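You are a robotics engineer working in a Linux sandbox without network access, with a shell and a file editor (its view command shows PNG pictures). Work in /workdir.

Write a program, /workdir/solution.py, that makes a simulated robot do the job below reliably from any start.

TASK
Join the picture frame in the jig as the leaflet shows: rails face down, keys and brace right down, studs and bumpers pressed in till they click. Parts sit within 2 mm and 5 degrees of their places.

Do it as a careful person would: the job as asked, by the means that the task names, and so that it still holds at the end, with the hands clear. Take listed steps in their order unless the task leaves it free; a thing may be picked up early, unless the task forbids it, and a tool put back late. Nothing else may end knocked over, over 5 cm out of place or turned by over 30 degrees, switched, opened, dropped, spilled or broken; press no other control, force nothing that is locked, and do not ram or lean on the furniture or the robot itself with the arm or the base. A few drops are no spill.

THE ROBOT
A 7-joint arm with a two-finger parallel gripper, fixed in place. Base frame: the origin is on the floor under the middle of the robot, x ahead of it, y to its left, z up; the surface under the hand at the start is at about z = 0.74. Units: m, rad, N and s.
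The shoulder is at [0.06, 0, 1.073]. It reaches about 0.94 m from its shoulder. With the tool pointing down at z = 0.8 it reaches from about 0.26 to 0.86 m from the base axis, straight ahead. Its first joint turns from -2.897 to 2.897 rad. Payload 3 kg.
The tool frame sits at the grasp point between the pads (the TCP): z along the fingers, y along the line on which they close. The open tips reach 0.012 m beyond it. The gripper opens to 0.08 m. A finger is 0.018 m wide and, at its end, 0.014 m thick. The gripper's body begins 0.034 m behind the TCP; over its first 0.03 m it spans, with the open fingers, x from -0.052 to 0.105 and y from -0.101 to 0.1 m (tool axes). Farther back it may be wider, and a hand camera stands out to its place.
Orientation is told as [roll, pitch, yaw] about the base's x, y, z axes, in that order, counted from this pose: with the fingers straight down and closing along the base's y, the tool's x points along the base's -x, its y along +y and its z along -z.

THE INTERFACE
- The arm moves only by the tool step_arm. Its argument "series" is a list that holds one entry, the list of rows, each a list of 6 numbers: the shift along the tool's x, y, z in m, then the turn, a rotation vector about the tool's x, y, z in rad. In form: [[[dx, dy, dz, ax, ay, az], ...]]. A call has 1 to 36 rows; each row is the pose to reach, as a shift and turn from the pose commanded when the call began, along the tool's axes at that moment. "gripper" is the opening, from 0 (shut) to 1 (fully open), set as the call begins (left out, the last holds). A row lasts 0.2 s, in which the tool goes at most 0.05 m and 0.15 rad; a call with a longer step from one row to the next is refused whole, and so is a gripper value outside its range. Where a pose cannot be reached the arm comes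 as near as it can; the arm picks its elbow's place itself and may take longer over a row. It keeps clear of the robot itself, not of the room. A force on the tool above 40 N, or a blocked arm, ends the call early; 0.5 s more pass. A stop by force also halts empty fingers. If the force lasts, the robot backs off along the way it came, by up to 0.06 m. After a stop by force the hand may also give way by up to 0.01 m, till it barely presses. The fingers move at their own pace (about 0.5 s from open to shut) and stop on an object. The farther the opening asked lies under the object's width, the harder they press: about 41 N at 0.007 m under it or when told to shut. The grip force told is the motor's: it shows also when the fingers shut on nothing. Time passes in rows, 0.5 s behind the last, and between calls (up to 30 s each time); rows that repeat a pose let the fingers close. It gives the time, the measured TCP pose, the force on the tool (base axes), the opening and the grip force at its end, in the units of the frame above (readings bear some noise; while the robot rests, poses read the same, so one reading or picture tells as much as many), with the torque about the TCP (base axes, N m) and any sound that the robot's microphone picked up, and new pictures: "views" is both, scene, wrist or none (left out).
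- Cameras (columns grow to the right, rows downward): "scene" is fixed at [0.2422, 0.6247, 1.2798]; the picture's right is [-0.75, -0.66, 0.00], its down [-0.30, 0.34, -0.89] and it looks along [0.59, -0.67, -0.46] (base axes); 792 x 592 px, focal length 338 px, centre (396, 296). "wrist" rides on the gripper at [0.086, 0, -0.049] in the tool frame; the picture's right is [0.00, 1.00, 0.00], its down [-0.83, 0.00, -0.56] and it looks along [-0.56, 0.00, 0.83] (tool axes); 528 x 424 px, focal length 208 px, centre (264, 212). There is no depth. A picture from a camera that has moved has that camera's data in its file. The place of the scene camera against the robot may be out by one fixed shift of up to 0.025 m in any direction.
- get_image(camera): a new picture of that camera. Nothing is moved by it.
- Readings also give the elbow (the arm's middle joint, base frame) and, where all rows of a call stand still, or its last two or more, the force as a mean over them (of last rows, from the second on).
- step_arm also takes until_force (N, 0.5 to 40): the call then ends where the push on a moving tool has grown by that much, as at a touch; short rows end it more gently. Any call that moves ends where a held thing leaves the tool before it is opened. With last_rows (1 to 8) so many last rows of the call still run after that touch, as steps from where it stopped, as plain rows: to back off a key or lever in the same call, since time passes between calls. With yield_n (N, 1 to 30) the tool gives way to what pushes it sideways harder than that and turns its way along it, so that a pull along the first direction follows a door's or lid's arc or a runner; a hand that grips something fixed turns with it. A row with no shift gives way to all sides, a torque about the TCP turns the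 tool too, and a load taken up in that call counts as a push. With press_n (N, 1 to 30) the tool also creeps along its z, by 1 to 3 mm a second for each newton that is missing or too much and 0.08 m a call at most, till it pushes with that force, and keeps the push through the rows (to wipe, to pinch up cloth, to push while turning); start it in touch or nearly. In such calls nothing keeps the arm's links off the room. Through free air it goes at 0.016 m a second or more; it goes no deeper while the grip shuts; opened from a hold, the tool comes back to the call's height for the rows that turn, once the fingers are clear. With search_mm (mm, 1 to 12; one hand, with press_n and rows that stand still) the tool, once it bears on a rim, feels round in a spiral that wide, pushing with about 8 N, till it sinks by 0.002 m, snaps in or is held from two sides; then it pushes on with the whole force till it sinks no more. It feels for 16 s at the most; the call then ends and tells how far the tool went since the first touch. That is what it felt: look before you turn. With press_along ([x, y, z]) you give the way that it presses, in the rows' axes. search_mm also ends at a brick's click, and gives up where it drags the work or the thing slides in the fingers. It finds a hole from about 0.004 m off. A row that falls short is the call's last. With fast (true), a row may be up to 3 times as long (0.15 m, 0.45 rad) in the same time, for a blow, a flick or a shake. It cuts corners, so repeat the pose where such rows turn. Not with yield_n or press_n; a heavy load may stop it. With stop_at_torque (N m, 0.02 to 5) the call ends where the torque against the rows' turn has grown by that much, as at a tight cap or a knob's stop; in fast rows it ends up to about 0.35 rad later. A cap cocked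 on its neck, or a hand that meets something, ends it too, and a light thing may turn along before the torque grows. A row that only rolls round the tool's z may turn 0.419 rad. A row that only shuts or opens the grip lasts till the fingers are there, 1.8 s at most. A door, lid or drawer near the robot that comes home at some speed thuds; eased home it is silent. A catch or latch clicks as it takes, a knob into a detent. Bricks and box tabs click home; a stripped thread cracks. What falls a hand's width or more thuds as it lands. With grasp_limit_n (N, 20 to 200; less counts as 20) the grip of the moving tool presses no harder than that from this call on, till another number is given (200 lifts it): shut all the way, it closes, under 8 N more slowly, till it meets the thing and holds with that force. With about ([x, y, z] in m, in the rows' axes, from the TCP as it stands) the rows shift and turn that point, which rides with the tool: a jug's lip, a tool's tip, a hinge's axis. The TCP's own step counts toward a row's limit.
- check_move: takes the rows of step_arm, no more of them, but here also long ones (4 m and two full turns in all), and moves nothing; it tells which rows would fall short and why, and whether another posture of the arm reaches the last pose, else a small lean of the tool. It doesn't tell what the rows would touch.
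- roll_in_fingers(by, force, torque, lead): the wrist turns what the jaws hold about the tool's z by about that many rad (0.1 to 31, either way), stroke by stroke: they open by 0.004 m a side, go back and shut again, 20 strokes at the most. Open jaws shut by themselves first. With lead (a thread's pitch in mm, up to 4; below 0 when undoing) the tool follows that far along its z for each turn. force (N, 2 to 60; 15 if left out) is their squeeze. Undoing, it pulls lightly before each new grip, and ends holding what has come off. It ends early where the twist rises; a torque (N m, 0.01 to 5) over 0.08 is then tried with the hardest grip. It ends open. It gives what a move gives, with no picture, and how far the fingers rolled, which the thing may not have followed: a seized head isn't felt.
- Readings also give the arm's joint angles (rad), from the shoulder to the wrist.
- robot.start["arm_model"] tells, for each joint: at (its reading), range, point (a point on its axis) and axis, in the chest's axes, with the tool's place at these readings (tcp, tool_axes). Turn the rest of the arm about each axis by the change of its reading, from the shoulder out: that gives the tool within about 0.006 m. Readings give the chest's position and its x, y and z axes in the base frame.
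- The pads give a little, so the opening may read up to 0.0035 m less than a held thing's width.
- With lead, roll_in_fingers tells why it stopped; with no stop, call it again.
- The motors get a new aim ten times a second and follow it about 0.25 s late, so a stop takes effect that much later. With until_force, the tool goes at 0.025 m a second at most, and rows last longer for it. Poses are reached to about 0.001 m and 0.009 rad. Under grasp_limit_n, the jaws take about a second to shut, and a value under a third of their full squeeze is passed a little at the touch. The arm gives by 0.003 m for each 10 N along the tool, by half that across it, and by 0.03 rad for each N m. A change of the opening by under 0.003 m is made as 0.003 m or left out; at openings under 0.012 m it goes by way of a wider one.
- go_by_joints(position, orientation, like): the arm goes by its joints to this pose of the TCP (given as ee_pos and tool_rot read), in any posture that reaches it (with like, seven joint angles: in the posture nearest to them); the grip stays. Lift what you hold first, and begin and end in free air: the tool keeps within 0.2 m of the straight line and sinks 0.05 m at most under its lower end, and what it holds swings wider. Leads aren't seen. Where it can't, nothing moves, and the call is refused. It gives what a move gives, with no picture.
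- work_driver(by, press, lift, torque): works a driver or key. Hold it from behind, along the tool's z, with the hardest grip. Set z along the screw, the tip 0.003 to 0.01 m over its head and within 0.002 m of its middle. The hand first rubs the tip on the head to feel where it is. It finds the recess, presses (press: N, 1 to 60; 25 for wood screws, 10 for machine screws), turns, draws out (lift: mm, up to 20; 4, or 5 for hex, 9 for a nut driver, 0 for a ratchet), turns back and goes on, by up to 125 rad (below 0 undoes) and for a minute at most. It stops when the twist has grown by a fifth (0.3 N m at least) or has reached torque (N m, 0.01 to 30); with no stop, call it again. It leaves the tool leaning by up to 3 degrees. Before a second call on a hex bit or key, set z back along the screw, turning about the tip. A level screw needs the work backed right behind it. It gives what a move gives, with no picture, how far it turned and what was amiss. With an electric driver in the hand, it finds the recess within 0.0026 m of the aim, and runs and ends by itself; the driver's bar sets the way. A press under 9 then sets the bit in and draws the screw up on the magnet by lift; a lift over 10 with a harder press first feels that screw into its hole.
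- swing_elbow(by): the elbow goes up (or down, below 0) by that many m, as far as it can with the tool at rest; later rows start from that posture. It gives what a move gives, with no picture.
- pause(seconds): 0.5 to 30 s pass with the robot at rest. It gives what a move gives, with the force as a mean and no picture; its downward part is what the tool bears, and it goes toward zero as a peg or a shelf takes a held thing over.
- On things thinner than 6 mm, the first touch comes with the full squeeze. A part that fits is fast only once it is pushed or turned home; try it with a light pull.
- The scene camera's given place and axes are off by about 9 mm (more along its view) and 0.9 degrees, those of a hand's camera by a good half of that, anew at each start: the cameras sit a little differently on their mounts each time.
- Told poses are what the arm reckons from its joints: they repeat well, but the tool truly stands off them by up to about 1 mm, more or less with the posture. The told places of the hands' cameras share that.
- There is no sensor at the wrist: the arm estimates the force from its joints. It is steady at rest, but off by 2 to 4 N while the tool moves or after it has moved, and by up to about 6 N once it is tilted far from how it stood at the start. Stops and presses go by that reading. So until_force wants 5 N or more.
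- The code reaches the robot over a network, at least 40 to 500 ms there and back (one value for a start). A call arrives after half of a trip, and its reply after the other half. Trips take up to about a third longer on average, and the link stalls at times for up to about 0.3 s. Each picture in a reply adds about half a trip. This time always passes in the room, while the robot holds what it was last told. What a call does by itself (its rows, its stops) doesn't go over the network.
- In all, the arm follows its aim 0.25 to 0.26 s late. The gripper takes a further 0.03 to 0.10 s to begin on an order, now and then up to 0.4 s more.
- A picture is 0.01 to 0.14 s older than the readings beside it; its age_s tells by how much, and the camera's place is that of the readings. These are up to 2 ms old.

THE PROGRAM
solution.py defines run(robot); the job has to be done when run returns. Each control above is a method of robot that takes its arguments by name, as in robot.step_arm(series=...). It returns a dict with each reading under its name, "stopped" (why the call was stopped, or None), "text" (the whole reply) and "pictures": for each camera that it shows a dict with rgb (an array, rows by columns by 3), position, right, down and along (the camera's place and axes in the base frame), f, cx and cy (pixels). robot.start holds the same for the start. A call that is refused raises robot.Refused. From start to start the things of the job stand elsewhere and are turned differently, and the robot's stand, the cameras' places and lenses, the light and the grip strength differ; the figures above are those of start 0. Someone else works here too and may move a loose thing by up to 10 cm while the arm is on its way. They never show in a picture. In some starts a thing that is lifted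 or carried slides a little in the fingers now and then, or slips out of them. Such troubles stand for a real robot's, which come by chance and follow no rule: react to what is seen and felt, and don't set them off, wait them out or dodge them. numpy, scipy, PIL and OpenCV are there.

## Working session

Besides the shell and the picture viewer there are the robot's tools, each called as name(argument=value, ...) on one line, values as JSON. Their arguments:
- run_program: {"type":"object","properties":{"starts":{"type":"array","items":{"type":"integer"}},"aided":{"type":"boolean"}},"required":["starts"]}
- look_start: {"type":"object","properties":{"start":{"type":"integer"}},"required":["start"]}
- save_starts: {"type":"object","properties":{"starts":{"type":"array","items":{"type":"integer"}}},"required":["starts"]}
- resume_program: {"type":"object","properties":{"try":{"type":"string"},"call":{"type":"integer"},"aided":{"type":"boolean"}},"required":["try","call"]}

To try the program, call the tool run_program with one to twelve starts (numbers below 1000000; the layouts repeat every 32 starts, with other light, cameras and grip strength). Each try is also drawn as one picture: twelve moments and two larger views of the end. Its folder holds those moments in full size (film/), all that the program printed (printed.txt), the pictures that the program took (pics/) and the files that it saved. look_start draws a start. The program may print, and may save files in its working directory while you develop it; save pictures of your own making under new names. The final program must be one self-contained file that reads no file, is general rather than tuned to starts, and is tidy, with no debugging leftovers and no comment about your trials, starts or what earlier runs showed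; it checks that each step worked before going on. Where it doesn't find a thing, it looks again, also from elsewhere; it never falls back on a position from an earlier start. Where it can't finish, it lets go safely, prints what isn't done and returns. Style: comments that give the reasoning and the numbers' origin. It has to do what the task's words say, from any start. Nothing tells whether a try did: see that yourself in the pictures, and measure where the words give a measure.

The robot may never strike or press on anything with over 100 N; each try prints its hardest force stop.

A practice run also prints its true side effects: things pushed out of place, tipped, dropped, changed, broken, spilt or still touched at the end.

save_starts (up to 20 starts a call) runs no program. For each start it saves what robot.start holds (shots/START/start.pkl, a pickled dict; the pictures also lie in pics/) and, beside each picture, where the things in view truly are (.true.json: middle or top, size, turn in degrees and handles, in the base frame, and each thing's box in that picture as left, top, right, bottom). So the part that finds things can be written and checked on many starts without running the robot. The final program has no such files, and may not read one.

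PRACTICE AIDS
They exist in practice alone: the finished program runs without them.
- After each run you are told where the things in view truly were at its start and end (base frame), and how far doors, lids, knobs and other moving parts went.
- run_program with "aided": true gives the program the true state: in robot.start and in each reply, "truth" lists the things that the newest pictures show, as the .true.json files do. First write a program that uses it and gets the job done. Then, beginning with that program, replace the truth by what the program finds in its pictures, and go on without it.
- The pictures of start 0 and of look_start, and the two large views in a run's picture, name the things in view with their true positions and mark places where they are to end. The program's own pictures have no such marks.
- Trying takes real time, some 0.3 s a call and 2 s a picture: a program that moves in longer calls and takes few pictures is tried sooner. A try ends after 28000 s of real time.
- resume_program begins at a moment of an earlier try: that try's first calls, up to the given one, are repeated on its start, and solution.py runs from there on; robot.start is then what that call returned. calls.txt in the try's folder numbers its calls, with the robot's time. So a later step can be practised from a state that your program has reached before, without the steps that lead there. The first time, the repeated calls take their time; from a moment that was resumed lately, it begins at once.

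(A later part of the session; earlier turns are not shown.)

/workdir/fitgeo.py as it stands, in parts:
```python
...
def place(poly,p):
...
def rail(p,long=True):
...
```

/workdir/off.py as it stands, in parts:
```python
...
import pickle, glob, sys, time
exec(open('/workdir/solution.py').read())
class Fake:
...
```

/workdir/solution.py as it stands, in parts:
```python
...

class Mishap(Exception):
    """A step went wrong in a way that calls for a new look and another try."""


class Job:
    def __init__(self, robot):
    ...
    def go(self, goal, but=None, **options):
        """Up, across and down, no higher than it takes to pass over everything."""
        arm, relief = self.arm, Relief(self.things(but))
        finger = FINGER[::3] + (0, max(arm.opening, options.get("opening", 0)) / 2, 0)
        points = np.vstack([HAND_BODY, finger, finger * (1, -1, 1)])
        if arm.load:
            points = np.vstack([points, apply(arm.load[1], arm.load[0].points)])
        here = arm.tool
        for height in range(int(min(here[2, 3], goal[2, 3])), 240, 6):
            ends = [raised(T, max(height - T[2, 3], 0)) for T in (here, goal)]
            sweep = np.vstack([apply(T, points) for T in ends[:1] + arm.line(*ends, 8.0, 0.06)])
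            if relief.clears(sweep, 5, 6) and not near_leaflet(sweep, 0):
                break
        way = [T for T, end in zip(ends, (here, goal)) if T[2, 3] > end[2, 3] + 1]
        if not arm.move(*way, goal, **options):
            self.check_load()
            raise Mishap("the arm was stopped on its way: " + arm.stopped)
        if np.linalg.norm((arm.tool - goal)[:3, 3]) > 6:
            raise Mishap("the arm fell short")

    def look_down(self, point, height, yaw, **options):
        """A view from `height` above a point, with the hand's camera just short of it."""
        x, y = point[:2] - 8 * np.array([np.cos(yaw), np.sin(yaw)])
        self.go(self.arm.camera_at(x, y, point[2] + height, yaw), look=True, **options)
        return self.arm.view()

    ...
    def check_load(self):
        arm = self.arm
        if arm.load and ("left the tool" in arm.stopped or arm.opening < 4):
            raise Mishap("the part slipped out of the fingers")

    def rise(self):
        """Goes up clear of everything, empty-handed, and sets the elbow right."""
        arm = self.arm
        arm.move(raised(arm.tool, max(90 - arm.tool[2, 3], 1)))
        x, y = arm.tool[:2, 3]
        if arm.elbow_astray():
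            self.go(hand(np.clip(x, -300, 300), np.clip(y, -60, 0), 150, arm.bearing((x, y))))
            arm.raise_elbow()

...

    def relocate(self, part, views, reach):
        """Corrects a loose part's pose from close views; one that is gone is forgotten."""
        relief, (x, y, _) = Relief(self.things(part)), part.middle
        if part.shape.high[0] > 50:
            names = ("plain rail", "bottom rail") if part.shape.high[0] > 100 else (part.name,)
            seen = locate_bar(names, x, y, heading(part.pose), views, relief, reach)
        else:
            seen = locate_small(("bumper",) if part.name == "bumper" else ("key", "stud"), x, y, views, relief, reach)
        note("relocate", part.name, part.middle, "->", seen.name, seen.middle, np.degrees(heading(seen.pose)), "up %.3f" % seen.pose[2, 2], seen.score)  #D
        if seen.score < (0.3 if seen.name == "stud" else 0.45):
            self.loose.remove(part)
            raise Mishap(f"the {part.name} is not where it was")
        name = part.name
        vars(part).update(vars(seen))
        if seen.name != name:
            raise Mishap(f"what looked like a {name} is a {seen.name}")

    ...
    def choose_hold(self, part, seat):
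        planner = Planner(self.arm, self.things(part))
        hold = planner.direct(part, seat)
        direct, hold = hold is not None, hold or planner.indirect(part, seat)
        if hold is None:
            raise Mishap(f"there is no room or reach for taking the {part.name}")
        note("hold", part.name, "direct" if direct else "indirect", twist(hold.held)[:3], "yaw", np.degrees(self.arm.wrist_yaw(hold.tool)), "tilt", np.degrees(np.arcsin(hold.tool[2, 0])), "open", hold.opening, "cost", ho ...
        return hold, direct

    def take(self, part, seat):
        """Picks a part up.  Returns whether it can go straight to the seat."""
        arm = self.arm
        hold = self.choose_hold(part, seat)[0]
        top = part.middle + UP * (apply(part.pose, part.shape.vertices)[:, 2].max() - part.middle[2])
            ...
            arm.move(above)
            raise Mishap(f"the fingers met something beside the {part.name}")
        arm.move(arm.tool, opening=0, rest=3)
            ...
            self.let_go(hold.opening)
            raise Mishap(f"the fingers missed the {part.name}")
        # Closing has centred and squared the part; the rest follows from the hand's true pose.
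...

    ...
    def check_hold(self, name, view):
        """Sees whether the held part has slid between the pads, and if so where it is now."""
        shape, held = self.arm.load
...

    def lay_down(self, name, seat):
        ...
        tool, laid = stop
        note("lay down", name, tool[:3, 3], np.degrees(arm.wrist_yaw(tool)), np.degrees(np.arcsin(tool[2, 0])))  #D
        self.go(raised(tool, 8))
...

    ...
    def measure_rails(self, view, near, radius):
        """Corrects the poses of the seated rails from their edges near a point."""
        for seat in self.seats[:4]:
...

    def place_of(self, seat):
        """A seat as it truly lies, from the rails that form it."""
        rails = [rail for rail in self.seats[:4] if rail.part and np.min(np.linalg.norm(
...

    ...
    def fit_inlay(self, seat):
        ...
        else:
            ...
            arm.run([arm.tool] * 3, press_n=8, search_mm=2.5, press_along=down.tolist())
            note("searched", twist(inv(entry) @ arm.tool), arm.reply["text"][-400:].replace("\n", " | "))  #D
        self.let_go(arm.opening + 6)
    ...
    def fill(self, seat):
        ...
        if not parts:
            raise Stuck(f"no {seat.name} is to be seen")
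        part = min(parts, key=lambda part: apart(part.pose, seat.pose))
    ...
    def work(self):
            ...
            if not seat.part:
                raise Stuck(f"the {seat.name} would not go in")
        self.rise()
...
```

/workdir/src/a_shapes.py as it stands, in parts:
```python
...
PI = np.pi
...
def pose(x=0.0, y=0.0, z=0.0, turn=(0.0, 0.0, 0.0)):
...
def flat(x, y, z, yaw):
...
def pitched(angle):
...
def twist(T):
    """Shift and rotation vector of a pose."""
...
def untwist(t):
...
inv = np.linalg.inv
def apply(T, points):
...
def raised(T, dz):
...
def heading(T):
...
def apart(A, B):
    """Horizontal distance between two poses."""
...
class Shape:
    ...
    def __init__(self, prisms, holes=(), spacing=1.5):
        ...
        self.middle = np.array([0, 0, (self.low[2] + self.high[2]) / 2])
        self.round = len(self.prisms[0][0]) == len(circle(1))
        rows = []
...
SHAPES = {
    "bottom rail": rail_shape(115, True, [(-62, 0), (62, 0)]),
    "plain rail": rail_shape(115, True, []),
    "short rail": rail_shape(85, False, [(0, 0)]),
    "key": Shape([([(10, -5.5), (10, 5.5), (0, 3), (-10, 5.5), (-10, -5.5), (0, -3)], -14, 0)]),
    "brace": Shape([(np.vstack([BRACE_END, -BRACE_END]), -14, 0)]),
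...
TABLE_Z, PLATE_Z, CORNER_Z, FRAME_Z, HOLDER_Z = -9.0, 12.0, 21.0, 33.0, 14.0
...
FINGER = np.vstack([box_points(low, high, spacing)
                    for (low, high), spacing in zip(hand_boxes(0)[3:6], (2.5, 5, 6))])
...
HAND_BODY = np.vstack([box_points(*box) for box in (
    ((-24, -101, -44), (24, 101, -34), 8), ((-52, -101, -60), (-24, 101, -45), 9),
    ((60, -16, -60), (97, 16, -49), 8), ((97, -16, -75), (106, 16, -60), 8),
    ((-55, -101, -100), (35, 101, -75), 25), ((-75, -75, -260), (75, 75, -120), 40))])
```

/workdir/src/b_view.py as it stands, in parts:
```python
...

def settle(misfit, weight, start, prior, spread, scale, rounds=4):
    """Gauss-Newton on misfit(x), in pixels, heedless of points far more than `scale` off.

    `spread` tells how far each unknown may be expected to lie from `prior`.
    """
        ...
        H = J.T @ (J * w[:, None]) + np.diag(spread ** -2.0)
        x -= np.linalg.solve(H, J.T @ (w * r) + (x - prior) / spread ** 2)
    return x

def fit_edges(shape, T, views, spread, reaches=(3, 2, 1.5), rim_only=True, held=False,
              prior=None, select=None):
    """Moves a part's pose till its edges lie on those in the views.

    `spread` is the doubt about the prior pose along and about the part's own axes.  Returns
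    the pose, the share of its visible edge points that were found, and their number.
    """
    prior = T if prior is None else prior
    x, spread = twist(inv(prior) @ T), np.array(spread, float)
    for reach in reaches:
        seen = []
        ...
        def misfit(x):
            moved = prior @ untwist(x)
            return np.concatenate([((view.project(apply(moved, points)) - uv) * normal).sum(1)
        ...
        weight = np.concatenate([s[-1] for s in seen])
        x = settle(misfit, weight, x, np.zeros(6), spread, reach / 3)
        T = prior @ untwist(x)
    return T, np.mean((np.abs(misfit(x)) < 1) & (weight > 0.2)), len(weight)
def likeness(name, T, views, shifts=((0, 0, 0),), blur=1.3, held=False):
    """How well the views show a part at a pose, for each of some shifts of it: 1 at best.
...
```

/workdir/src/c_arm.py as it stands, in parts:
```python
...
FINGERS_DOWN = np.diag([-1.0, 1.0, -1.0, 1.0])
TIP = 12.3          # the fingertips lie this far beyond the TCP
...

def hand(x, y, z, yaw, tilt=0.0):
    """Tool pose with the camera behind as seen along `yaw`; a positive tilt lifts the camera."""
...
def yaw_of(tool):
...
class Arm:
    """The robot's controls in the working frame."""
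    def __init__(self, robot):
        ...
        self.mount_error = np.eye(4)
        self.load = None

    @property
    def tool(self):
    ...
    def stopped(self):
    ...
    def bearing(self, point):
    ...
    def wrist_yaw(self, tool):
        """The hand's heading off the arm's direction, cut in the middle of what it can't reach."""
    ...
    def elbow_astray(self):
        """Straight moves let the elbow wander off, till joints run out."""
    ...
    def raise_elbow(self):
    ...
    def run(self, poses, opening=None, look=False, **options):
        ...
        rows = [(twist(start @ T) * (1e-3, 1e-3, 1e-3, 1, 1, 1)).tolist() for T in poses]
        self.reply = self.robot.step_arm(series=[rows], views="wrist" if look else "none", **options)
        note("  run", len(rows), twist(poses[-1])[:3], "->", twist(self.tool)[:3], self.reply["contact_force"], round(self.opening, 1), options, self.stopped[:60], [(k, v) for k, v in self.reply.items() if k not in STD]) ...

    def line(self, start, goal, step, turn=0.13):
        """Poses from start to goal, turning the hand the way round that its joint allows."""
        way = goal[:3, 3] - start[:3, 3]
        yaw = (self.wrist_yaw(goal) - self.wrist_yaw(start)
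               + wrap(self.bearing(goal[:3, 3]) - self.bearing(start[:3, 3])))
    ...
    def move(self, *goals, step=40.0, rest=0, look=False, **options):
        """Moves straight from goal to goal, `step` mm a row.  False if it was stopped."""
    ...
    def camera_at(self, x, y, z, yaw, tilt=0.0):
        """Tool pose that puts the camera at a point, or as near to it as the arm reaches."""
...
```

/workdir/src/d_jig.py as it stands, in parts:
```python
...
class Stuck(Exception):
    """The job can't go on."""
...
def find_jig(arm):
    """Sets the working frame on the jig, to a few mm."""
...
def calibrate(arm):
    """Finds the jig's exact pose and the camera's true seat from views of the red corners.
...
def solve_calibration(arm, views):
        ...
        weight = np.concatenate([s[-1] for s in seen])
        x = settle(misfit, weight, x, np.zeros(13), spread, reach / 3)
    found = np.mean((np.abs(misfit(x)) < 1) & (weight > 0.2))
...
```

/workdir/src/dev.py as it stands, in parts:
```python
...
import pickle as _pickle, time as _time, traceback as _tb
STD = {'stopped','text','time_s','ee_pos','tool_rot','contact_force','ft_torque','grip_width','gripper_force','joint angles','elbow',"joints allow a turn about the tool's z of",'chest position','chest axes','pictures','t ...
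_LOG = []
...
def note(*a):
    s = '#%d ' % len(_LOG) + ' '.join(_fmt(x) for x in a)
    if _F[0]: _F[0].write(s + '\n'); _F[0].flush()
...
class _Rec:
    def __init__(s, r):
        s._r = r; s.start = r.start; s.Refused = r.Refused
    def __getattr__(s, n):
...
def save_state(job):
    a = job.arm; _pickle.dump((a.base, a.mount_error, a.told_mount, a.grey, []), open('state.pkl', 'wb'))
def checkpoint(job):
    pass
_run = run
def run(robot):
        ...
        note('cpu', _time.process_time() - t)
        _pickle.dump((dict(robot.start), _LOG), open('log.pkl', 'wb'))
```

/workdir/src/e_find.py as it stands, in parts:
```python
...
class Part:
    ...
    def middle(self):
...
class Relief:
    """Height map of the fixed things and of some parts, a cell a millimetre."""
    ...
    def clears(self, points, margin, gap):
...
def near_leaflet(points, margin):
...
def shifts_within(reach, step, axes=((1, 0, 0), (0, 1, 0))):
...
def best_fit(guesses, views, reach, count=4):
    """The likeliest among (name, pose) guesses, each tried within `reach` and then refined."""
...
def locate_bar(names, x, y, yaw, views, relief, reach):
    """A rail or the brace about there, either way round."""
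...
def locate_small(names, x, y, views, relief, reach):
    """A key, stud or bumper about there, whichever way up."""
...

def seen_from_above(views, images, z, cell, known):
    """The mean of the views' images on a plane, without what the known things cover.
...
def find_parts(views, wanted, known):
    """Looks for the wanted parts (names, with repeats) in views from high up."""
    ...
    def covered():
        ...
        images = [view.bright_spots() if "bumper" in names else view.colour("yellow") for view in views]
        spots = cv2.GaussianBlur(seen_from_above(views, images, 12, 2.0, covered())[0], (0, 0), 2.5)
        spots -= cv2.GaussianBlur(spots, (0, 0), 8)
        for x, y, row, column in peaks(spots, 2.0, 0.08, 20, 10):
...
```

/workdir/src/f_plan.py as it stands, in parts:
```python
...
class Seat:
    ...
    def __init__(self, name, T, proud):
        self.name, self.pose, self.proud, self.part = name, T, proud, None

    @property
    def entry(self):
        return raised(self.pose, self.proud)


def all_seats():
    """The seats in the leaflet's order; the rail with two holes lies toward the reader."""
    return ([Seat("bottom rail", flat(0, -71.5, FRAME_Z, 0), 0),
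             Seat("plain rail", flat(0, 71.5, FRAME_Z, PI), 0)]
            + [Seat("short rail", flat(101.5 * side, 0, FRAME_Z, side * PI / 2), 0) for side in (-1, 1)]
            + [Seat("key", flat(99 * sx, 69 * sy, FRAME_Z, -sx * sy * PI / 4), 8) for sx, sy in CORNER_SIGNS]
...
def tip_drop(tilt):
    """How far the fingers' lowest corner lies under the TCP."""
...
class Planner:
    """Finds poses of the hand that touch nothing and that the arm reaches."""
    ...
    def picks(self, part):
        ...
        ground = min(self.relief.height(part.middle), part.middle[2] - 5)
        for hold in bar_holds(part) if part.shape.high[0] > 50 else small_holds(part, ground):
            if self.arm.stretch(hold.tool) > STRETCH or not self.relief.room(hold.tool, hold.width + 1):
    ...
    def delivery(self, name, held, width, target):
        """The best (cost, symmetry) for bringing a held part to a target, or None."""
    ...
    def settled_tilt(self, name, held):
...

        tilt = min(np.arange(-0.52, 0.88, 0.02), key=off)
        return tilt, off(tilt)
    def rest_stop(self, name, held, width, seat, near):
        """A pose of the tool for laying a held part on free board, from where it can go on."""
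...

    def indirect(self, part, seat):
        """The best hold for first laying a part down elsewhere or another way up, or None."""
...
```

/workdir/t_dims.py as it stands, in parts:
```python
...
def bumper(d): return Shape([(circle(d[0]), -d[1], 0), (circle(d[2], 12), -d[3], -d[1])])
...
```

```bash
cd /workdir && python3 - <<'EOF'
import re
def sub(path, old, new, count=1):
    s = open(path).read()
    assert old in s, (path, old)
    open(path, 'w').write(s.replace(old, new, count))

sub('src/b_view.py', '''def fit_edges(shape, T, views, spread, reaches=(3, 2, 1.5), rim_only=True, held=False,
              prior=None, select=None):
    """Moves a part's pose till its edges lie on those in the views.

    `spread` is the doubt about the prior pose along and about the part's own axes.  Returns
    the pose, the share of its visible edge points that were found, and their number.
    """
    prior = T if prior is None else prior
    x, spread = twist(inv(prior) @ T), np.array(spread, float)
''', '''def fit_edges(shape, T, views, spread, reaches=(3, 2, 1.5), rim_only=True, held=False,
              pivot=None, select=None):
    """Moves a part's pose till its edges lie on those in the views.

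    `spread` is the doubt about the pose along and about the axes of `pivot`, or else the part's
    own.  Returns the pose, the share of its visible edge points that were found, and their number.
    """
    pivot = T if pivot is None else pivot
    x, spread, rest = np.zeros(6), np.array(spread, float), inv(pivot) @ T
''')
sub('src/b_view.py', 'moved = prior @ untwist(x)', 'moved = pivot @ untwist(x) @ rest')
sub('src/b_view.py', 'T = prior @ untwist(x)', 'T = pivot @ untwist(x) @ rest')
sub('src/b_view.py', '''def settle(misfit, weight, start, prior, spread, scale, rounds=4):''', '''def settle(misfit, weight, start, spread, scale, rounds=4):''')
sub('src/b_view.py', 'may be expected to lie from `prior`.', 'may be expected to lie from zero.')
sub('src/b_view.py', '(x - prior) / spread ** 2', 'x / spread ** 2')
sub('src/b_view.py', 'x, np.zeros(6), spread, reach / 3', 'x, spread, reach / 3')
sub('src/d_jig.py', 'x, np.zeros(13), spread, reach / 3', 'x, spread, reach / 3')

sub('src/c_arm.py', '''def hand(x, y, z, yaw''', '''class Mishap(Exception):
    """A step went wrong in a way that calls for a new look and another try."""


def hand(x, y, z, yaw''')
sub('src/c_arm.py', '''        self.load = None

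''', '''        self.load = None        # the held part's shape and its pose in the tool's frame
        self.clicked = False

''')
sub('src/c_arm.py', '''        self.reply = self.robot.step_arm(series=[rows], views="wrist" if look else "none", **options)
        note("  run", len(rows), twist(poses[-1])[:3], "->", twist(self.tool)[:3], self.reply["contact_force"], round(self.opening, 1), options, self.stopped[:60], [(k, v) for k, v in self.reply.items() if k not in STD])  #D
''', '''        try:
            self.reply = self.robot.step_arm(series=[rows], views="wrist" if look else "none", **options)
        except self.robot.Refused as refusal:
            raise Mishap(f"a move was refused: {refusal}") from refusal
        self.clicked |= any(word in str(self.reply.get("heard")) for word in ("snap", "click"))
        note("  run", len(rows), twist(poses[-1])[:3], "->", twist(self.tool)[:3], self.reply["contact_force"], round(self.opening, 1), {k: v for k, v in options.items() if k != "press_along"}, self.stopped[:50], [(k, v) for k, v in self.reply.items() if k not in STD and not k.startswith("stop")])  #D
''')

sub('src/f_plan.py', '''        tilt = min(np.arange(-0.52, 0.88, 0.02), key=off)''', '''        tilt = min(np.arange(-26, 44) * 0.02, key=lambda tilt: off(tilt) + 0.1 * abs(tilt))''')

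sub('src/e_find.py', '''        spots = cv2.GaussianBlur(seen_from_above(views, images, 12, 2.0, covered())[0], (0, 0), 2.5)
''', '''        # A small part may have fallen on a rail, so only its like are blanked out.
        alike = [(part.shape, part.pose) for part in known + found if part.name in names]
        spots = cv2.GaussianBlur(seen_from_above(views, images, 12, 2.0, alike)[0], (0, 0), 2.5)
''')
EOF
cat > src/g_job.py <<'EOF'


# ---------------------------------------------------------------- the job

# Camera places (x, y) from which the board and the table around it are seen.
SURVEY = [(300, 40), (300, -150), (200, -260), (-200, -260), (-330, -140), (-330, 20)]
WIDE_SURVEY = [(0, -40), (450, -60), (450, -260), (0, -330), (-480, -260), (-480, -40), (170, 60), (-170, 60)]
TRIES = 12          # for each seat; turning a part over takes two or three


class Job:
    def __init__(self, robot):
        self.arm = Arm(robot)
        self.seats = all_seats()
        self.loose = []
        self.lost_at = None     # where a part was last known to be
        self.taken_at = None    # the tool's pose as it closed on the held part

    # ------------------------------------------------------------ moving about

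    def things(self, but=None):
        return [part for part in self.loose + [seat.part for seat in self.seats]
                if part and part is not but]

    def go(self, goal, **options):
        """Up, across and down, no higher than it takes to pass over everything, so that a part
        that slips has little way to fall."""
        arm, relief = self.arm, Relief(self.things())
        finger = FINGER[::3] + (0, max(arm.opening, options.get("opening", 0)) / 2, 0)
        points = np.vstack([HAND_BODY, finger, finger * (1, -1, 1)])
        if arm.load:
            points = np.vstack([points, apply(arm.load[1], arm.load[0].points)])
        here = arm.tool
        # A long way also clears whatever may have been put on the board unseen.
        floor = 28 if apart(here, goal) > 25 else TABLE_Z
        for height in range(int(min(here[2, 3], goal[2, 3])), 240, 6):
            ends = [raised(T, max(height - T[2, 3], 0)) for T in (here, goal)]
            sweep = np.vstack([apply(T, points) for T in ends[:1] + arm.line(*ends, 8.0, 0.06)])
            if sweep[:, 2].min() > floor and relief.clears(sweep, 5, 5) and not near_leaflet(sweep, 0):
                break
        way = [T for T, end in zip(ends, (here, goal)) if T[2, 3] > end[2, 3] + 1]
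        arrived = arm.move(*way, goal, **options)
        self.check_load()
        if not arrived or np.linalg.norm((arm.tool - goal)[:3, 3]) > 6:
            raise Mishap("the arm fell short " + arm.stopped)

    def look_down(self, point, height, yaw, **options):
        """A view from `height` above a point, with the hand's camera just short of it."""
        x, y = point[:2] - 8 * np.array([np.cos(yaw), np.sin(yaw)])
        self.go(self.arm.camera_at(x, y, point[2] + height, yaw), look=True, **options)
        return self.arm.view()

    def feel(self, goal, force, step=2.0):
        """Goes slowly down toward a pose till the push grows by `force`.  Returns how far above
        it the tool has stopped."""
        self.arm.move(goal, step=step, until_force=force)
        self.check_load()
        return self.arm.tool[2, 3] - goal[2, 3]

    def check_load(self):
        arm = self.arm
        if arm.load and ("left the tool" in arm.stopped or arm.opening < 4):
            self.lost_at, arm.load = apply(arm.tool @ arm.load[1], arm.load[0].middle), None
            raise Mishap("the part slipped out of the fingers")

    def rise(self):
        """Goes up clear of everything, empty-handed, and sets the elbow right."""
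        arm = self.arm
        if arm.tool[2, 3] < 70:
            arm.move(raised(arm.tool, 80 - arm.tool[2, 3]))
        x, y = arm.tool[:2, 3]
        if arm.elbow_astray():
            self.go(hand(np.clip(x, -300, 300), np.clip(y, -60, 0), 150, arm.bearing((x, y))))
            arm.raise_elbow()

    # ------------------------------------------------------------ finding

    def missing(self):
        names = [seat.name for seat in self.seats if not seat.part]
        for part in self.loose:
            if part.name in names:
                names.remove(part.name)
        return names

    def survey(self, places):
        views = []
        for x, y in places:
            self.go(self.arm.camera_at(x, y, 270, PI / 2, 0.25), look=True, opening=80)
            views.append(self.arm.view())
        self.loose += find_parts(views, self.missing(), self.things())

    def find(self, seat):
        """The nearest loose part for a seat.  One that got lost is looked for at once, as it
        may lie in the way: first round where it was, then everywhere."""
        def parts():
            return [part for part in self.loose if part.name == seat.name]

        if self.lost_at is not None:
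            x, y, self.lost_at = self.lost_at[0], min(self.lost_at[1], 60), None
            self.survey([(x, y - 70), (x + 30, y + 20)])
        for places in (SURVEY, WIDE_SURVEY):
            if not parts():
                self.survey(places)
        if not parts():
            raise Mishap(f"no {seat.name} is to be seen")
        return min(parts(), key=lambda part: apart(part.pose, seat.pose))

    def relocate(self, part, views, reach):
        """Corrects a loose part's pose from close views; one that is gone is forgotten."""
        relief, (x, y, _) = Relief(self.things(part)), part.middle
        if part.shape.long:
            names = ("plain rail", "bottom rail") if part.shape.high[0] > 100 else (part.name,)
            seen = locate_bar(names, x, y, heading(part.pose), views, relief, reach)
        else:
            seen = locate_small(("bumper",) if part.name == "bumper" else ("key", "stud"), x, y, views, relief, reach)
        note("relocate", part.name, part.middle, "->", seen.name, seen.middle, np.degrees(heading(seen.pose)), "up %.3f" % seen.pose[2, 2], seen.score)  #D
        if seen.score < (0.3 if seen.name == "stud" else 0.45):
            self.loose.remove(part)
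            self.lost_at = part.middle
            raise Mishap(f"the {part.name} is not where it was")
        name = part.name
        vars(part).update(vars(seen))
        if seen.name != name:
            raise Mishap(f"what looked like a {name} is a {seen.name}")

    # ------------------------------------------------------------ taking and holding

    def choose_hold(self, part, seat):
        planner = Planner(self.arm, self.things(part))
        hold = planner.direct(part, seat)
        direct, hold = hold is not None, hold or planner.indirect(part, seat)
        if hold is None:
            raise Mishap(f"there is no room or reach for taking the {part.name}")
        note("hold", part.name, "direct" if direct else "indirect", twist(hold.held)[:3], "yaw", np.degrees(self.arm.wrist_yaw(hold.tool)), "tilt", np.degrees(np.arcsin(hold.tool[2, 0])), "open", hold.opening, "cost", hold.cost)  #D
        return hold, direct

    def take(self, part, seat):
        """Picks a part up.  Returns whether it can go straight to the seat."""
        arm = self.arm
        hold = self.choose_hold(part, seat)[0]
        top = np.r_[part.middle[:2], apply(part.pose, part.shape.vertices)[:, 2].max()]
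        # Long parts are seen from higher up and from nearer their end, to get them in whole.
        yaw, long = yaw_of(hold.tool), part.shape.long
        back = 0.45 * part.shape.high[0] * long * np.array([np.cos(yaw), np.sin(yaw), 0])
        views = [self.look_down(top - back, 150 if long else 95, yaw, opening=80)]
        self.relocate(part, views, 8)
        hold = self.choose_hold(part, seat)[0]
        # The last look is from right over the hold, so little time is left for things to change.
        self.go(raised(hold.tool, 30), look=True)
        self.relocate(part, views + [arm.view()], 3)
        hold, direct = self.choose_hold(part, seat)
        above = raised(hold.tool, top[2] + 6 + tip_drop(0.6) - hold.tool[2, 3])
        arm.move(arm.tool, opening=hold.opening)
        self.go(above, rest=1)
        if self.feel(hold.tool, 8, 2.5) > 2.5:
            arm.move(above)
            raise Mishap(f"the fingers met something beside the {part.name}")
        arm.move(arm.tool, opening=0, rest=3)
        note("grip", arm.opening, hold.width, arm.reply["gripper_force"], twist(inv(hold.tool) @ arm.tool))  #D
        if not (-4.5 < arm.opening - hold.width < 2 if hold.sure else 9 < arm.opening < hold.width + 2):
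            self.let_go(hold.opening)
            raise Mishap(f"the fingers missed the {part.name}")
        # Closing has centred and squared the part; the rest follows from the hand's true pose.
        off = twist(inv(arm.tool) @ hold.tool) * (1, 0, 1, 0, 1, 0)
        arm.load, self.taken_at = (part.shape, untwist(off) @ hold.held), arm.tool
        self.loose.remove(part)
        arm.move(raised(arm.tool, 12), step=6, look=direct)
        self.check_load()
        if direct:
            self.check_hold(part.name, arm.view())
        return direct

    def let_go(self, opening):
        arm = self.arm
        arm.load = None
        arm.move(arm.tool, opening=opening, rest=3)
        arm.move(raised(arm.tool, 25), step=10)

    def check_hold(self, name, view):
        """Sees whether the held part has slid between the pads, and if so where it is now."""
        shape, held = self.arm.load
        T, score, kept = locate_held(name, held, view)
        change = twist(pose(z=-5) @ T @ inv(held) @ pose(z=5))
        note("in hand", name, "kept", kept, "new", score, change[:3], np.degrees(change[3:]), true_hold(self.arm, name))  #D
        if shape.long and score > kept + 0.15:
            self.arm.load = shape, T
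        else:
            self.arm.load = shape, pose(y=np.clip(change[1], -0.6, 0.6)) @ held

    def lay_down(self, seat):
        """Lays the held part on free board, so that it can be taken afresh."""
        arm, (shape, held) = self.arm, self.arm.load
        stop = Planner(arm, self.things()).rest_stop(seat.name, held, arm.opening, seat, arm.tool[:2, 3])
        tool, laid = stop or (self.taken_at, self.taken_at @ held)
        note("lay down", seat.name, stop is not None, tool[:3, 3], np.degrees(arm.wrist_yaw(tool)), np.degrees(np.arcsin(tool[2, 0])))  #D
        self.go(raised(tool, 12))
        self.feel(raised(tool, -0.3), 6, 1.5)
        self.let_go(arm.opening + (14 if stop else 6))
        self.loose.append(Part(seat.name, laid))

    # ------------------------------------------------------------ fitting

    def orient(self, seat):
        """Chooses among the ways in which a symmetric part can go into its seat."""
        arm, (shape, held) = self.arm, self.arm.load
        way = Planner(arm, self.things()).delivery(seat.name, held, arm.opening + 1, seat.entry)
        if way is None:
            raise Mishap(f"held so, the {seat.name} can't be brought to its place")
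        arm.load = shape, held @ inv(way[1])

    def aim(self, target, proud):
        """The tool's pose that brings the held part `proud` mm over a place."""
        return raised(target, proud) @ inv(self.arm.load[1])

    def hover(self, target, proud):
        """Brings the held part exactly over a place.  The joints stick within a millimetre of
        their aim, so the move is repeated with what is left of the error."""
        arm, goal, corners = self.arm, self.aim(target, proud), self.arm.load[0].vertices
        self.go(raised(goal, 6))
        for lift in (2.5, 0, 0, 0, 0):
            arm.move(raised(goal, lift), step=2, rest=1)
            self.check_load()
            error = apply(arm.tool @ arm.load[1], corners) - apply(target, corners)
            note("  hover", lift, np.hypot(*error.T[:2]).max())  #D
            if not lift and np.hypot(*error.T[:2]).max() < 0.35:
                break

    def measure_rails(self, view, near):
        """Corrects the poses of the seated rails from their edges near a point."""
        for seat in self.seats[:4]:
            shape, T = seat.part.shape, seat.part.pose
            close = np.linalg.norm(apply(T, shape.points) - near, axis=1) < 45
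            # Two mitres meet in one line, which tells nothing of either.
            x, y = np.abs(shape.points[:, 0]), shape.points[:, 1]
            close &= np.abs(x + y + 13.5 - shape.high[0]) > 0.5
            T, found, count = fit_edges(shape, T, [view], (0.8, 0.8, 0.02, 1e-4, 1e-4, 0.003), select=close)
            if count > 8:
                note("  rail", seat.name, twist(inv(seat.pose) @ T)[:2], 1e3 * twist(inv(seat.pose) @ T)[5], found, count)  #D
            if count > 8 and found > 0.5:
                seat.part.pose = T

    def place_of(self, seat):
        """A seat as it truly lies, from the rails that form it."""
        if seat.name == "brace":
            near, far = (apply(rail.part.pose, (0, 7, 0)) for rail in self.seats[:2])
            return flat(*(near + far)[:2] / 2, FRAME_Z, np.arctan2(*(far - near)[1::-1]))
        rails = [rail for rail in self.seats[:4] if np.min(np.linalg.norm(
            apply(rail.pose, rail.part.shape.points)[:, :2] - seat.pose[:2, 3], axis=1)) < 8]
        moved = [twist(inv(seat.pose) @ rail.part.pose @ inv(rail.pose) @ seat.pose) for rail in rails]
        note("  place", *[m[:2] for m in moved])  #D
        return seat.pose @ untwist(np.mean(moved, 0) * (1, 1, 0, 0, 0, 1))

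    def fit_rail(self, seat):
        arm = self.arm
        self.go(self.aim(seat.pose, 27), look=True)
        self.check_hold(seat.name, arm.view())
        # A short rail comes down a little outside its place, clear of the mitres, and the
        # bevel of the jig's corners guides it in.
        outside = seat.pose @ pose(y=-1.2 if seat.name == "short rail" else 0)
        self.go(self.aim(outside, 27), rest=1)
        left = self.feel(self.aim(outside, 10), 8)
        if left < 2:
            left = self.feel(self.aim(seat.pose @ pose(y=-0.3), -1.5), 12, 1.5)
        note("rail at", twist(inv(seat.pose) @ arm.tool @ arm.load[1]), arm.reply["contact_force"])  #D
        if (arm.tool @ arm.load[1])[2, 3] > FRAME_Z + 4:
            raise Mishap(f"the {seat.name} caught on its way down")
        self.let_go(arm.opening + 8)

    def fit_inlay(self, seat):
        """Sets a key, the brace, a stud or a bumper well into its place and lets it go."""
        arm, depth = self.arm, 9 if SHAPES[seat.name].round else 14
        if seat.name == "brace":
            self.go(self.aim(seat.pose, depth + 12), look=True)
            view = arm.view()
        else:
            view = self.look_down(seat.spot, 85, yaw_of(self.aim(seat.pose, 0)))
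            self.measure_rails(view, seat.spot)
        self.check_hold(seat.name, view)
        target = self.place_of(seat)
        self.hover(target, depth + 1.5)
        entry = self.aim(target, seat.proud)
        left = self.feel(entry, 7, 1.0)
        note("left", seat.name, left, twist(inv(entry) @ arm.tool)[:2], true_hold(self.arm, seat.name))  #D
        if left > 1.5:
            arm.run([arm.tool] * 3, press_n=8, search_mm=2.5, press_along=(-arm.tool[2, :3]).tolist())
            self.check_load()
            left = arm.tool[2, 3] - entry[2, 3]
            note("searched", left, (arm.tool - entry)[:2, 3], arm.stopped[:40])  #D
            if left > 1.5:
                arm.move(raised(arm.tool, 15), step=5, look=True)
                self.check_hold(seat.name, arm.view())  #D
                raise Mishap(f"the {seat.name} did not find its way in")
        self.let_go(arm.opening + 6)

    def press(self, seat):
        """Presses a part home with the shut fingertips.  Returns whether it is down, and for a
        stud or bumper whether it has clicked."""
        arm, clicks = self.arm, SHAPES[seat.name].round
        tool = hand(*self.place_of(seat)[:2, 3], seat.pose[2, 3] + TIP, PI / 2)
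        self.go(raised(tool, seat.proud + 9), opening=0)
        height = self.feel(raised(tool, -3), 6, 1.5) - 3
        note("touch", height)  #D
        # Higher up lies something that is not in its place; lower down the place is empty.
        if not -2.2 < height < seat.proud + 3:
            return False
        for force in (22, 30):
            arm.run([arm.tool] * 10, press_n=force)
            height = arm.tool[2, 3] - tool[2, 3]
            note("pressed", height, arm.reply["contact_force"], arm.clicked)  #D
            if height < 1 and (arm.clicked or not clicks):
                break
        arm.move(raised(arm.tool, 30), step=6)
        return height < 1

    def sits(self, seat, view):
        """Whether a view shows the seat's part in its place."""
        part = best_fit([(seat.name, seat.pose)], [view], 3)
        off = twist(inv(seat.pose) @ part.pose)
        note("SEATED", seat.name, off[:3], np.degrees(off[3:]), part.score)  #D
        return part.score > 0.35 and np.hypot(*off[:2]) < 2.5 and abs(off[5]) < 0.06

    def fill(self, seat):
        """One try at getting a part into its seat."""
        arm = self.arm
        part = self.find(seat)
        if seat.name == "brace":
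            for spot in seat.spot + ((0, -65, 0), (0, 65, 0)):
                self.measure_rails(self.look_down(spot, 85, PI / 2, opening=80), spot)
        if not self.take(part, seat):
            return
        self.orient(seat)
        arm.clicked = False
        if "rail" in seat.name:
            self.fit_rail(seat)
        else:
            self.fit_inlay(seat)
        seat.part = Part(seat.name, seat.pose)
        down = "rail" in seat.name or self.press(seat)
        if not (self.sits(seat, self.look_down(seat.spot, 100, PI / 2, opening=80)) and down):
            seat.part, self.lost_at = None, seat.spot
            raise Mishap(f"the {seat.name} does not sit right")

    def work(self):
        arm = self.arm
        if not resumed(self):  #D
         for _ in range(3):
            find_jig(arm)
            arm.raise_elbow()
            if calibrate(arm):
                break
         else:
            raise Stuck("the jig's corners are not to be made out")
        save_state(self)  #D
        while seat := next((seat for seat in self.seats if not seat.part), None):
            seat.tries += 1
            if seat.tries > TRIES:
                raise Stuck(f"the {seat.name} would not go in")
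            try:
                checkpoint(self)  #D
                if arm.load:
                    self.lay_down(seat)
                self.rise()
                self.fill(seat)
            except Mishap as mishap:
                note("MISHAP", mishap)  #D
                print(f"Trying again: {mishap}.")

    def withdraw(self):
        """Sets down what is held and takes the hand away."""
        arm = self.arm
        if arm.load:
            self.go(raised(self.taken_at, 12))
            self.feel(self.taken_at, 6)
            self.let_go(arm.opening + 6)
        arm.move(raised(arm.tool, max(150 - arm.tool[2, 3], 1)))


def run(robot):
    job = Job(robot)
    try:
        job.work()
    except (Stuck, Mishap) as trouble:
        print(f"Giving up: {trouble}.  Not done:", ", ".join(s.name for s in job.seats if not s.part))
    try:
        job.withdraw()
    except Mishap as mishap:
        print(f"The hand could not withdraw: {mishap}.")
EOF
python3 - <<'EOF'
def sub(path, old, new, count=1):
    s = open(path).read()
    assert old in s, (path, old)
    open(path, 'w').write(s.replace(old, new, count))
import os; os.chdir('/workdir')
sub('src/a_shapes.py', '''        self.round = len(''', '''        self.long = self.high[0] > 50
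        self.round = len(''')
sub('src/f_plan.py', '''        self.name, self.pose, self.proud, self.part = name, T, proud, None

    @property
    def entry(self):
        return raised(self.pose, self.proud)
''', '''        self.name, self.pose, self.proud, self.entry = name, T, proud, raised(T, proud)
        self.spot = np.r_[T[:2, 3], FRAME_Z]
        self.part, self.tries = None, 0
''')
sub('src/f_plan.py', 'if part.shape.high[0] > 50 else', 'if part.shape.long else')
sub('src/e_find.py', '''def seen_from_above(''', '''def locate_held(name, held, view):
    """A held part's pose in the tool's frame, its score, and the score of the pose it had.

    Between the pads it can only shift in their plane and turn about the line between them.
    How far off a small part is can't be told: the pads hide its sides, and squeeze a bumper.
    """
    shape, tool = SHAPES[name], view.tool
    pivot = tool @ pose(z=5)
    x, _, z = apply(inv(pivot), view.eye)
    pivot = pivot @ pitched(np.arctan2(-x, -z))
    shifts = shifts_within(9, 0.6, (pivot[:3, 0], pivot[:3, 2] * shape.long))
    tried = []
    for turn in np.arange(-8, 9) * (0.015 if shape.long else 0.06):
        T = pivot @ pitched(turn) @ inv(pivot) @ tool @ held
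        scores = likeness(name, T, [view], shifts, 2.0, held=True)
        tried.append((scores.max() - 0.1 * abs(turn), pose(*shifts[scores.argmax()]) @ T))
    spread = (3, 0.4, 3 if shape.long else 0.1, 0.003, 0.1, 0.003)
    T = fit_edges(shape, max(tried, key=lambda t: t[0])[1], [view], spread, rim_only=False,
                  held=True, pivot=pivot)[0]
    return inv(tool) @ T, *(likeness(name, P, [view], held=True)[0] for P in (T, tool @ held))


def seen_from_above(''')
s = open('src/dev.py').read()
s = s.replace('''def checkpoint(job):
    pass
''', '''_CK = {}
def checkpoint(job):
    a = job.arm
    _CK[len(_LOG) + _BASE[0]] = _pickle.dumps(dict(arm={k: v for k, v in vars(a).items() if k not in ('robot', 'reply', 'load')},
        load=a.load and (next(n for n, s in SHAPES.items() if s is a.load[0]), a.load[1]),
        loose=[(p.name, p.pose) for p in job.loose], seats=[s.part and s.part.pose for s in job.seats], lost_at=job.lost_at, taken_at=job.taken_at))
    note('checkpoint')
_BASE = [0]
RESUME = None
def resumed(job):
    if not RESUME: return False
    d = _pickle.loads(RESUME[1]); vars(job.arm).update(d['arm']); _BASE[0] = RESUME[0]
    job.arm.load = d['load'] and (SHAPES[d['load'][0]], d['load'][1])
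    job.loose = [Part(*p) for p in d['loose']]; job.lost_at, job.taken_at = d['lost_at'], d['taken_at']
    for s, T in zip(job.seats, d['seats']): s.part = None if T is None else Part(s.name, T)
    return True
_NM = {'key': 'dovetail key', 'brace': 'pine brace', 'stud': 'hanging stud', 'bumper': 'rubber bumper'}
def true_hold(arm, name):
    out = []
    for t in arm.reply.get('truth', []):
        if t['name'] == _NM.get(name, name) and arm.reply.get('pictures'):
            T = arm.tool @ arm.load[1]
            d = arm.tool[:3, :3].T @ (apply(arm.base, 1e3 * np.array(t['centre'])) - apply(T, arm.load[0].middle))
            if np.linalg.norm(d) < 25: out += ['TRUE', d.round(1), 'tilt', t['tilt'], 'vs', int(round(np.degrees(np.arccos(np.clip(T[2, 2], -1, 1)))))]
    return out
''').replace("s = '#%d ' % len(_LOG)", "s = '#%d ' % (len(_LOG) + _BASE[0])").replace("_pickle.dump((dict(robot.start), _LOG), open('log.pkl', 'wb'))", "_pickle.dump((dict(robot.start), _LOG), open('log.pkl', 'wb')); _pickle.dump(_CK, open('ck.pkl', 'wb'))")
s = s.replace("s._r = r; s.start = r.start;", "s._r = r; s.start = {**(RESUME[2] if RESUME else {}), **{k: v for k, v in r.start.items() if k != 'pictures' or not RESUME}};")
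open('src/dev.py', 'w').write(s)
EOF
cat > resume.py <<'EOF'
"""resume.py RUN CALL: dev build that goes on from that checkpoint"""
import pickle, sys, subprocess
run, call = sys.argv[1], int(sys.argv[2])
subprocess.run(['/workdir/build.sh'])
ck = pickle.load(open(f'/workdir/runs/{run}/ck.pkl', 'rb'))
if call not in ck: raise SystemExit(str(sorted(ck)))
s = pickle.load(open(f'/workdir/runs/{run}/log.pkl', 'rb'))[0]
keep = {k: s[k] for k in ('arm_model', 'chest position', 'chest axes')}
keep['pictures'] = {c: {**p, 'rgb': p['rgb'][:2, :2]} for c, p in s['pictures'].items()}
open('/workdir/solution.py', 'a').write(f'\nRESUME = _pickle.loads({pickle.dumps((call, ck[call], keep))!r})\n')
EOF
./build.sh && cat > t_inhand.py <<'EOF'
from off import *
arm, L, st, view = load('011_start3')
for n, name, tilt in ((259,'bumper',0),(278,'bumper',0)):
    v = view(n); held = pose(z=3.3) @ FINGERS_DOWN
    t=time.time(); T, a, b = locate_held(name, held, v); print(twist(pose(z=-5)@T@inv(held)@pose(z=5)).round(2), a, b, time.time()-t)
EOF
python3 t_inhand.py
```

```text
[ 0.84  0.11  1.25 -0.   -0.16 -0.  ] 0.32128024643492303 0.29761570951670685 0.08331036567687988
[ 1.04  0.23  1.57 -0.   -0.17 -0.  ] 0.5045444293858108 0.4021709502131308 0.07224416732788086
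```

run_program(starts=[14,0], aided=true)

```text
start 14: the program ran to its end; ended at 621 s after 309 calls; force stops 0; side effects: none; picture: runs/012_start14/film.png
truly, at the start (base frame, m): bottom rail middle [0.621, 0.291, 0.759], turned -165.0 degrees; plain rail middle [0.625, 0.196, 0.759], turned 0.0 degrees; short rail middle [0.665, 0.121, 0.759], turned 0.0 degrees; short rail middle [0.675, -0.324, 0.759], turned 0.0 degrees; pine brace middle [0.714, -0.425, 0.756], turned 77.0 degrees; hanging stud middle [0.482, -0.338, 0.757], turned 157.0 degrees; rubber bumper middle [0.416, 0.126, 0.75], turned -25.0 degrees; rubber bumper middle [0.421, 0.047, 0.75], turned 27.0 degrees; corner jig middle [0.605, -0.13, 0.759], turned -90.0 degrees; green work board middle [0.625, -0.13, 0.751], turned -90.0 degrees
truly, at the end (base frame, m): bottom rail middle [0.538, -0.13, 0.771], turned -90.0 degrees; plain rail middle [0.675, -0.13, 0.771], turned 90.0 degrees; short rail middle [0.606, -0.031, 0.771], turned 180.0 degrees; short rail middle [0.606, -0.229, 0.771], turned 0.0 degrees; dovetail key middle [0.538, -0.229, 0.775], turned -45.0 degrees; dovetail key middle [0.538, -0.031, 0.775], turned -135.0 degrees; dovetail key middle [0.675, -0.031, 0.775], turned -45.0 degrees; dovetail key middle [0.675, -0.229, 0.775], turned -136.0 degrees; pine brace middle [0.607, -0.13, 0.775], turned 90.0 degrees; hanging stud middle [0.606, -0.028, 0.786], turned 54.0 degrees; rubber bumper middle [0.535, -0.192, 0.784], turned -54.0 degrees; hanging stud middle [0.606, -0.232, 0.786], turned -114.0 degrees; rubber bumper middle [0.535, -0.068, 0.784], turned 12.0 degrees; corner jig middle [0.606, -0.13, 0.759], turned -90.0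 degrees; green work board middle [0.625, -0.13, 0.751], turned -90.0 degrees; joining leaflet middle [0.895, -0.13, 0.873], turned -90.0 degrees
Trying again: the short rail caught on its way down.
Trying again: the part slipped out of the fingers.

start 0: the program ran to its end; ended at 539 s after 182 calls; force stops 0; side effects: none; picture: runs/012_start0/film.png
truly, at the start (base frame, m): bottom rail middle [0.699, 0.373, 0.759], turned 166.0 degrees; plain rail middle [0.675, 0.296, 0.759], turned 0.0 degrees; short rail middle [0.737, 0.232, 0.759], turned 167.0 degrees; short rail middle [0.725, -0.224, 0.759], turned 0.0 degrees; dovetail key middle [0.56, -0.415, 0.768], turned -90.0 degrees; dovetail key middle [0.61, -0.415, 0.768], turned -90.0 degrees; dovetail key middle [0.66, -0.415, 0.768], turned -90.0 degrees; dovetail key middle [0.71, -0.415, 0.768], turned -90.0 degrees; pine brace middle [0.757, -0.314, 0.756], turned -108.0 degrees; hanging stud middle [0.486, -0.264, 0.748], turned -115.0 degrees; rubber bumper middle [0.511, 0.253, 0.759], turned -38.0 degrees; hanging stud middle [0.586, -0.345, 0.757], turned 119.0 degrees; rubber bumper middle [0.493, 0.129, 0.75], turned -118.0 degrees; corner jig middle [0.655, -0.03, 0.759], turned -90.0 degrees; green work board middle [0.675, -0.03, 0.751], turned -90.0 degrees
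truly, at the end (base frame, m): bottom rail middle [0.699, 0.373, 0.759], turned 166.0 degrees; plain rail middle [0.675, 0.296, 0.759], turned 0.0 degrees; short rail middle [0.737, 0.232, 0.759], turned 167.0 degrees; short rail middle [0.725, -0.224, 0.759], turned 0.0 degrees; pine brace middle [0.757, -0.314, 0.756], turned -108.0 degrees; hanging stud middle [0.486, -0.264, 0.748], turned -115.0 degrees; rubber bumper middle [0.511, 0.253, 0.759], turned -38.0 degrees; hanging stud middle [0.586, -0.345, 0.757], turned 119.0 degrees; rubber bumper middle [0.493, 0.129, 0.75], turned -118.0 degrees; joining leaflet middle [0.945, -0.03, 0.873], turned -90.0 degrees; corner jig middle [0.655, -0.03, 0.759], turned -90.0 degrees; green work board middle [0.675, -0.03, 0.751], turned -90.0 degrees
Trying again: what looked like a bottom rail is a plain rail.
Trying again: no bottom rail is to be seen.
Trying again: no bottom rail is to be seen.
Trying again: no bottom rail is to be seen.
Trying again: no bottom rail is to be seen.
Trying again: no bottom rail is to be seen.
Trying again: no bottom rail is to be seen.
Trying again: no bottom rail is to be seen.
Trying again: no bottom rail is to be seen.
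Trying again: no bottom rail is to be seen.
Trying again: no bottom rail is to be seen.
Trying again: no bottom rail is to be seen.
Giving up: the bottom rail would not go in.  Not done: bottom rail, plain rail, short rail, short rail, key, key, key, key, brace, stud, stud, bumper, bumper
```

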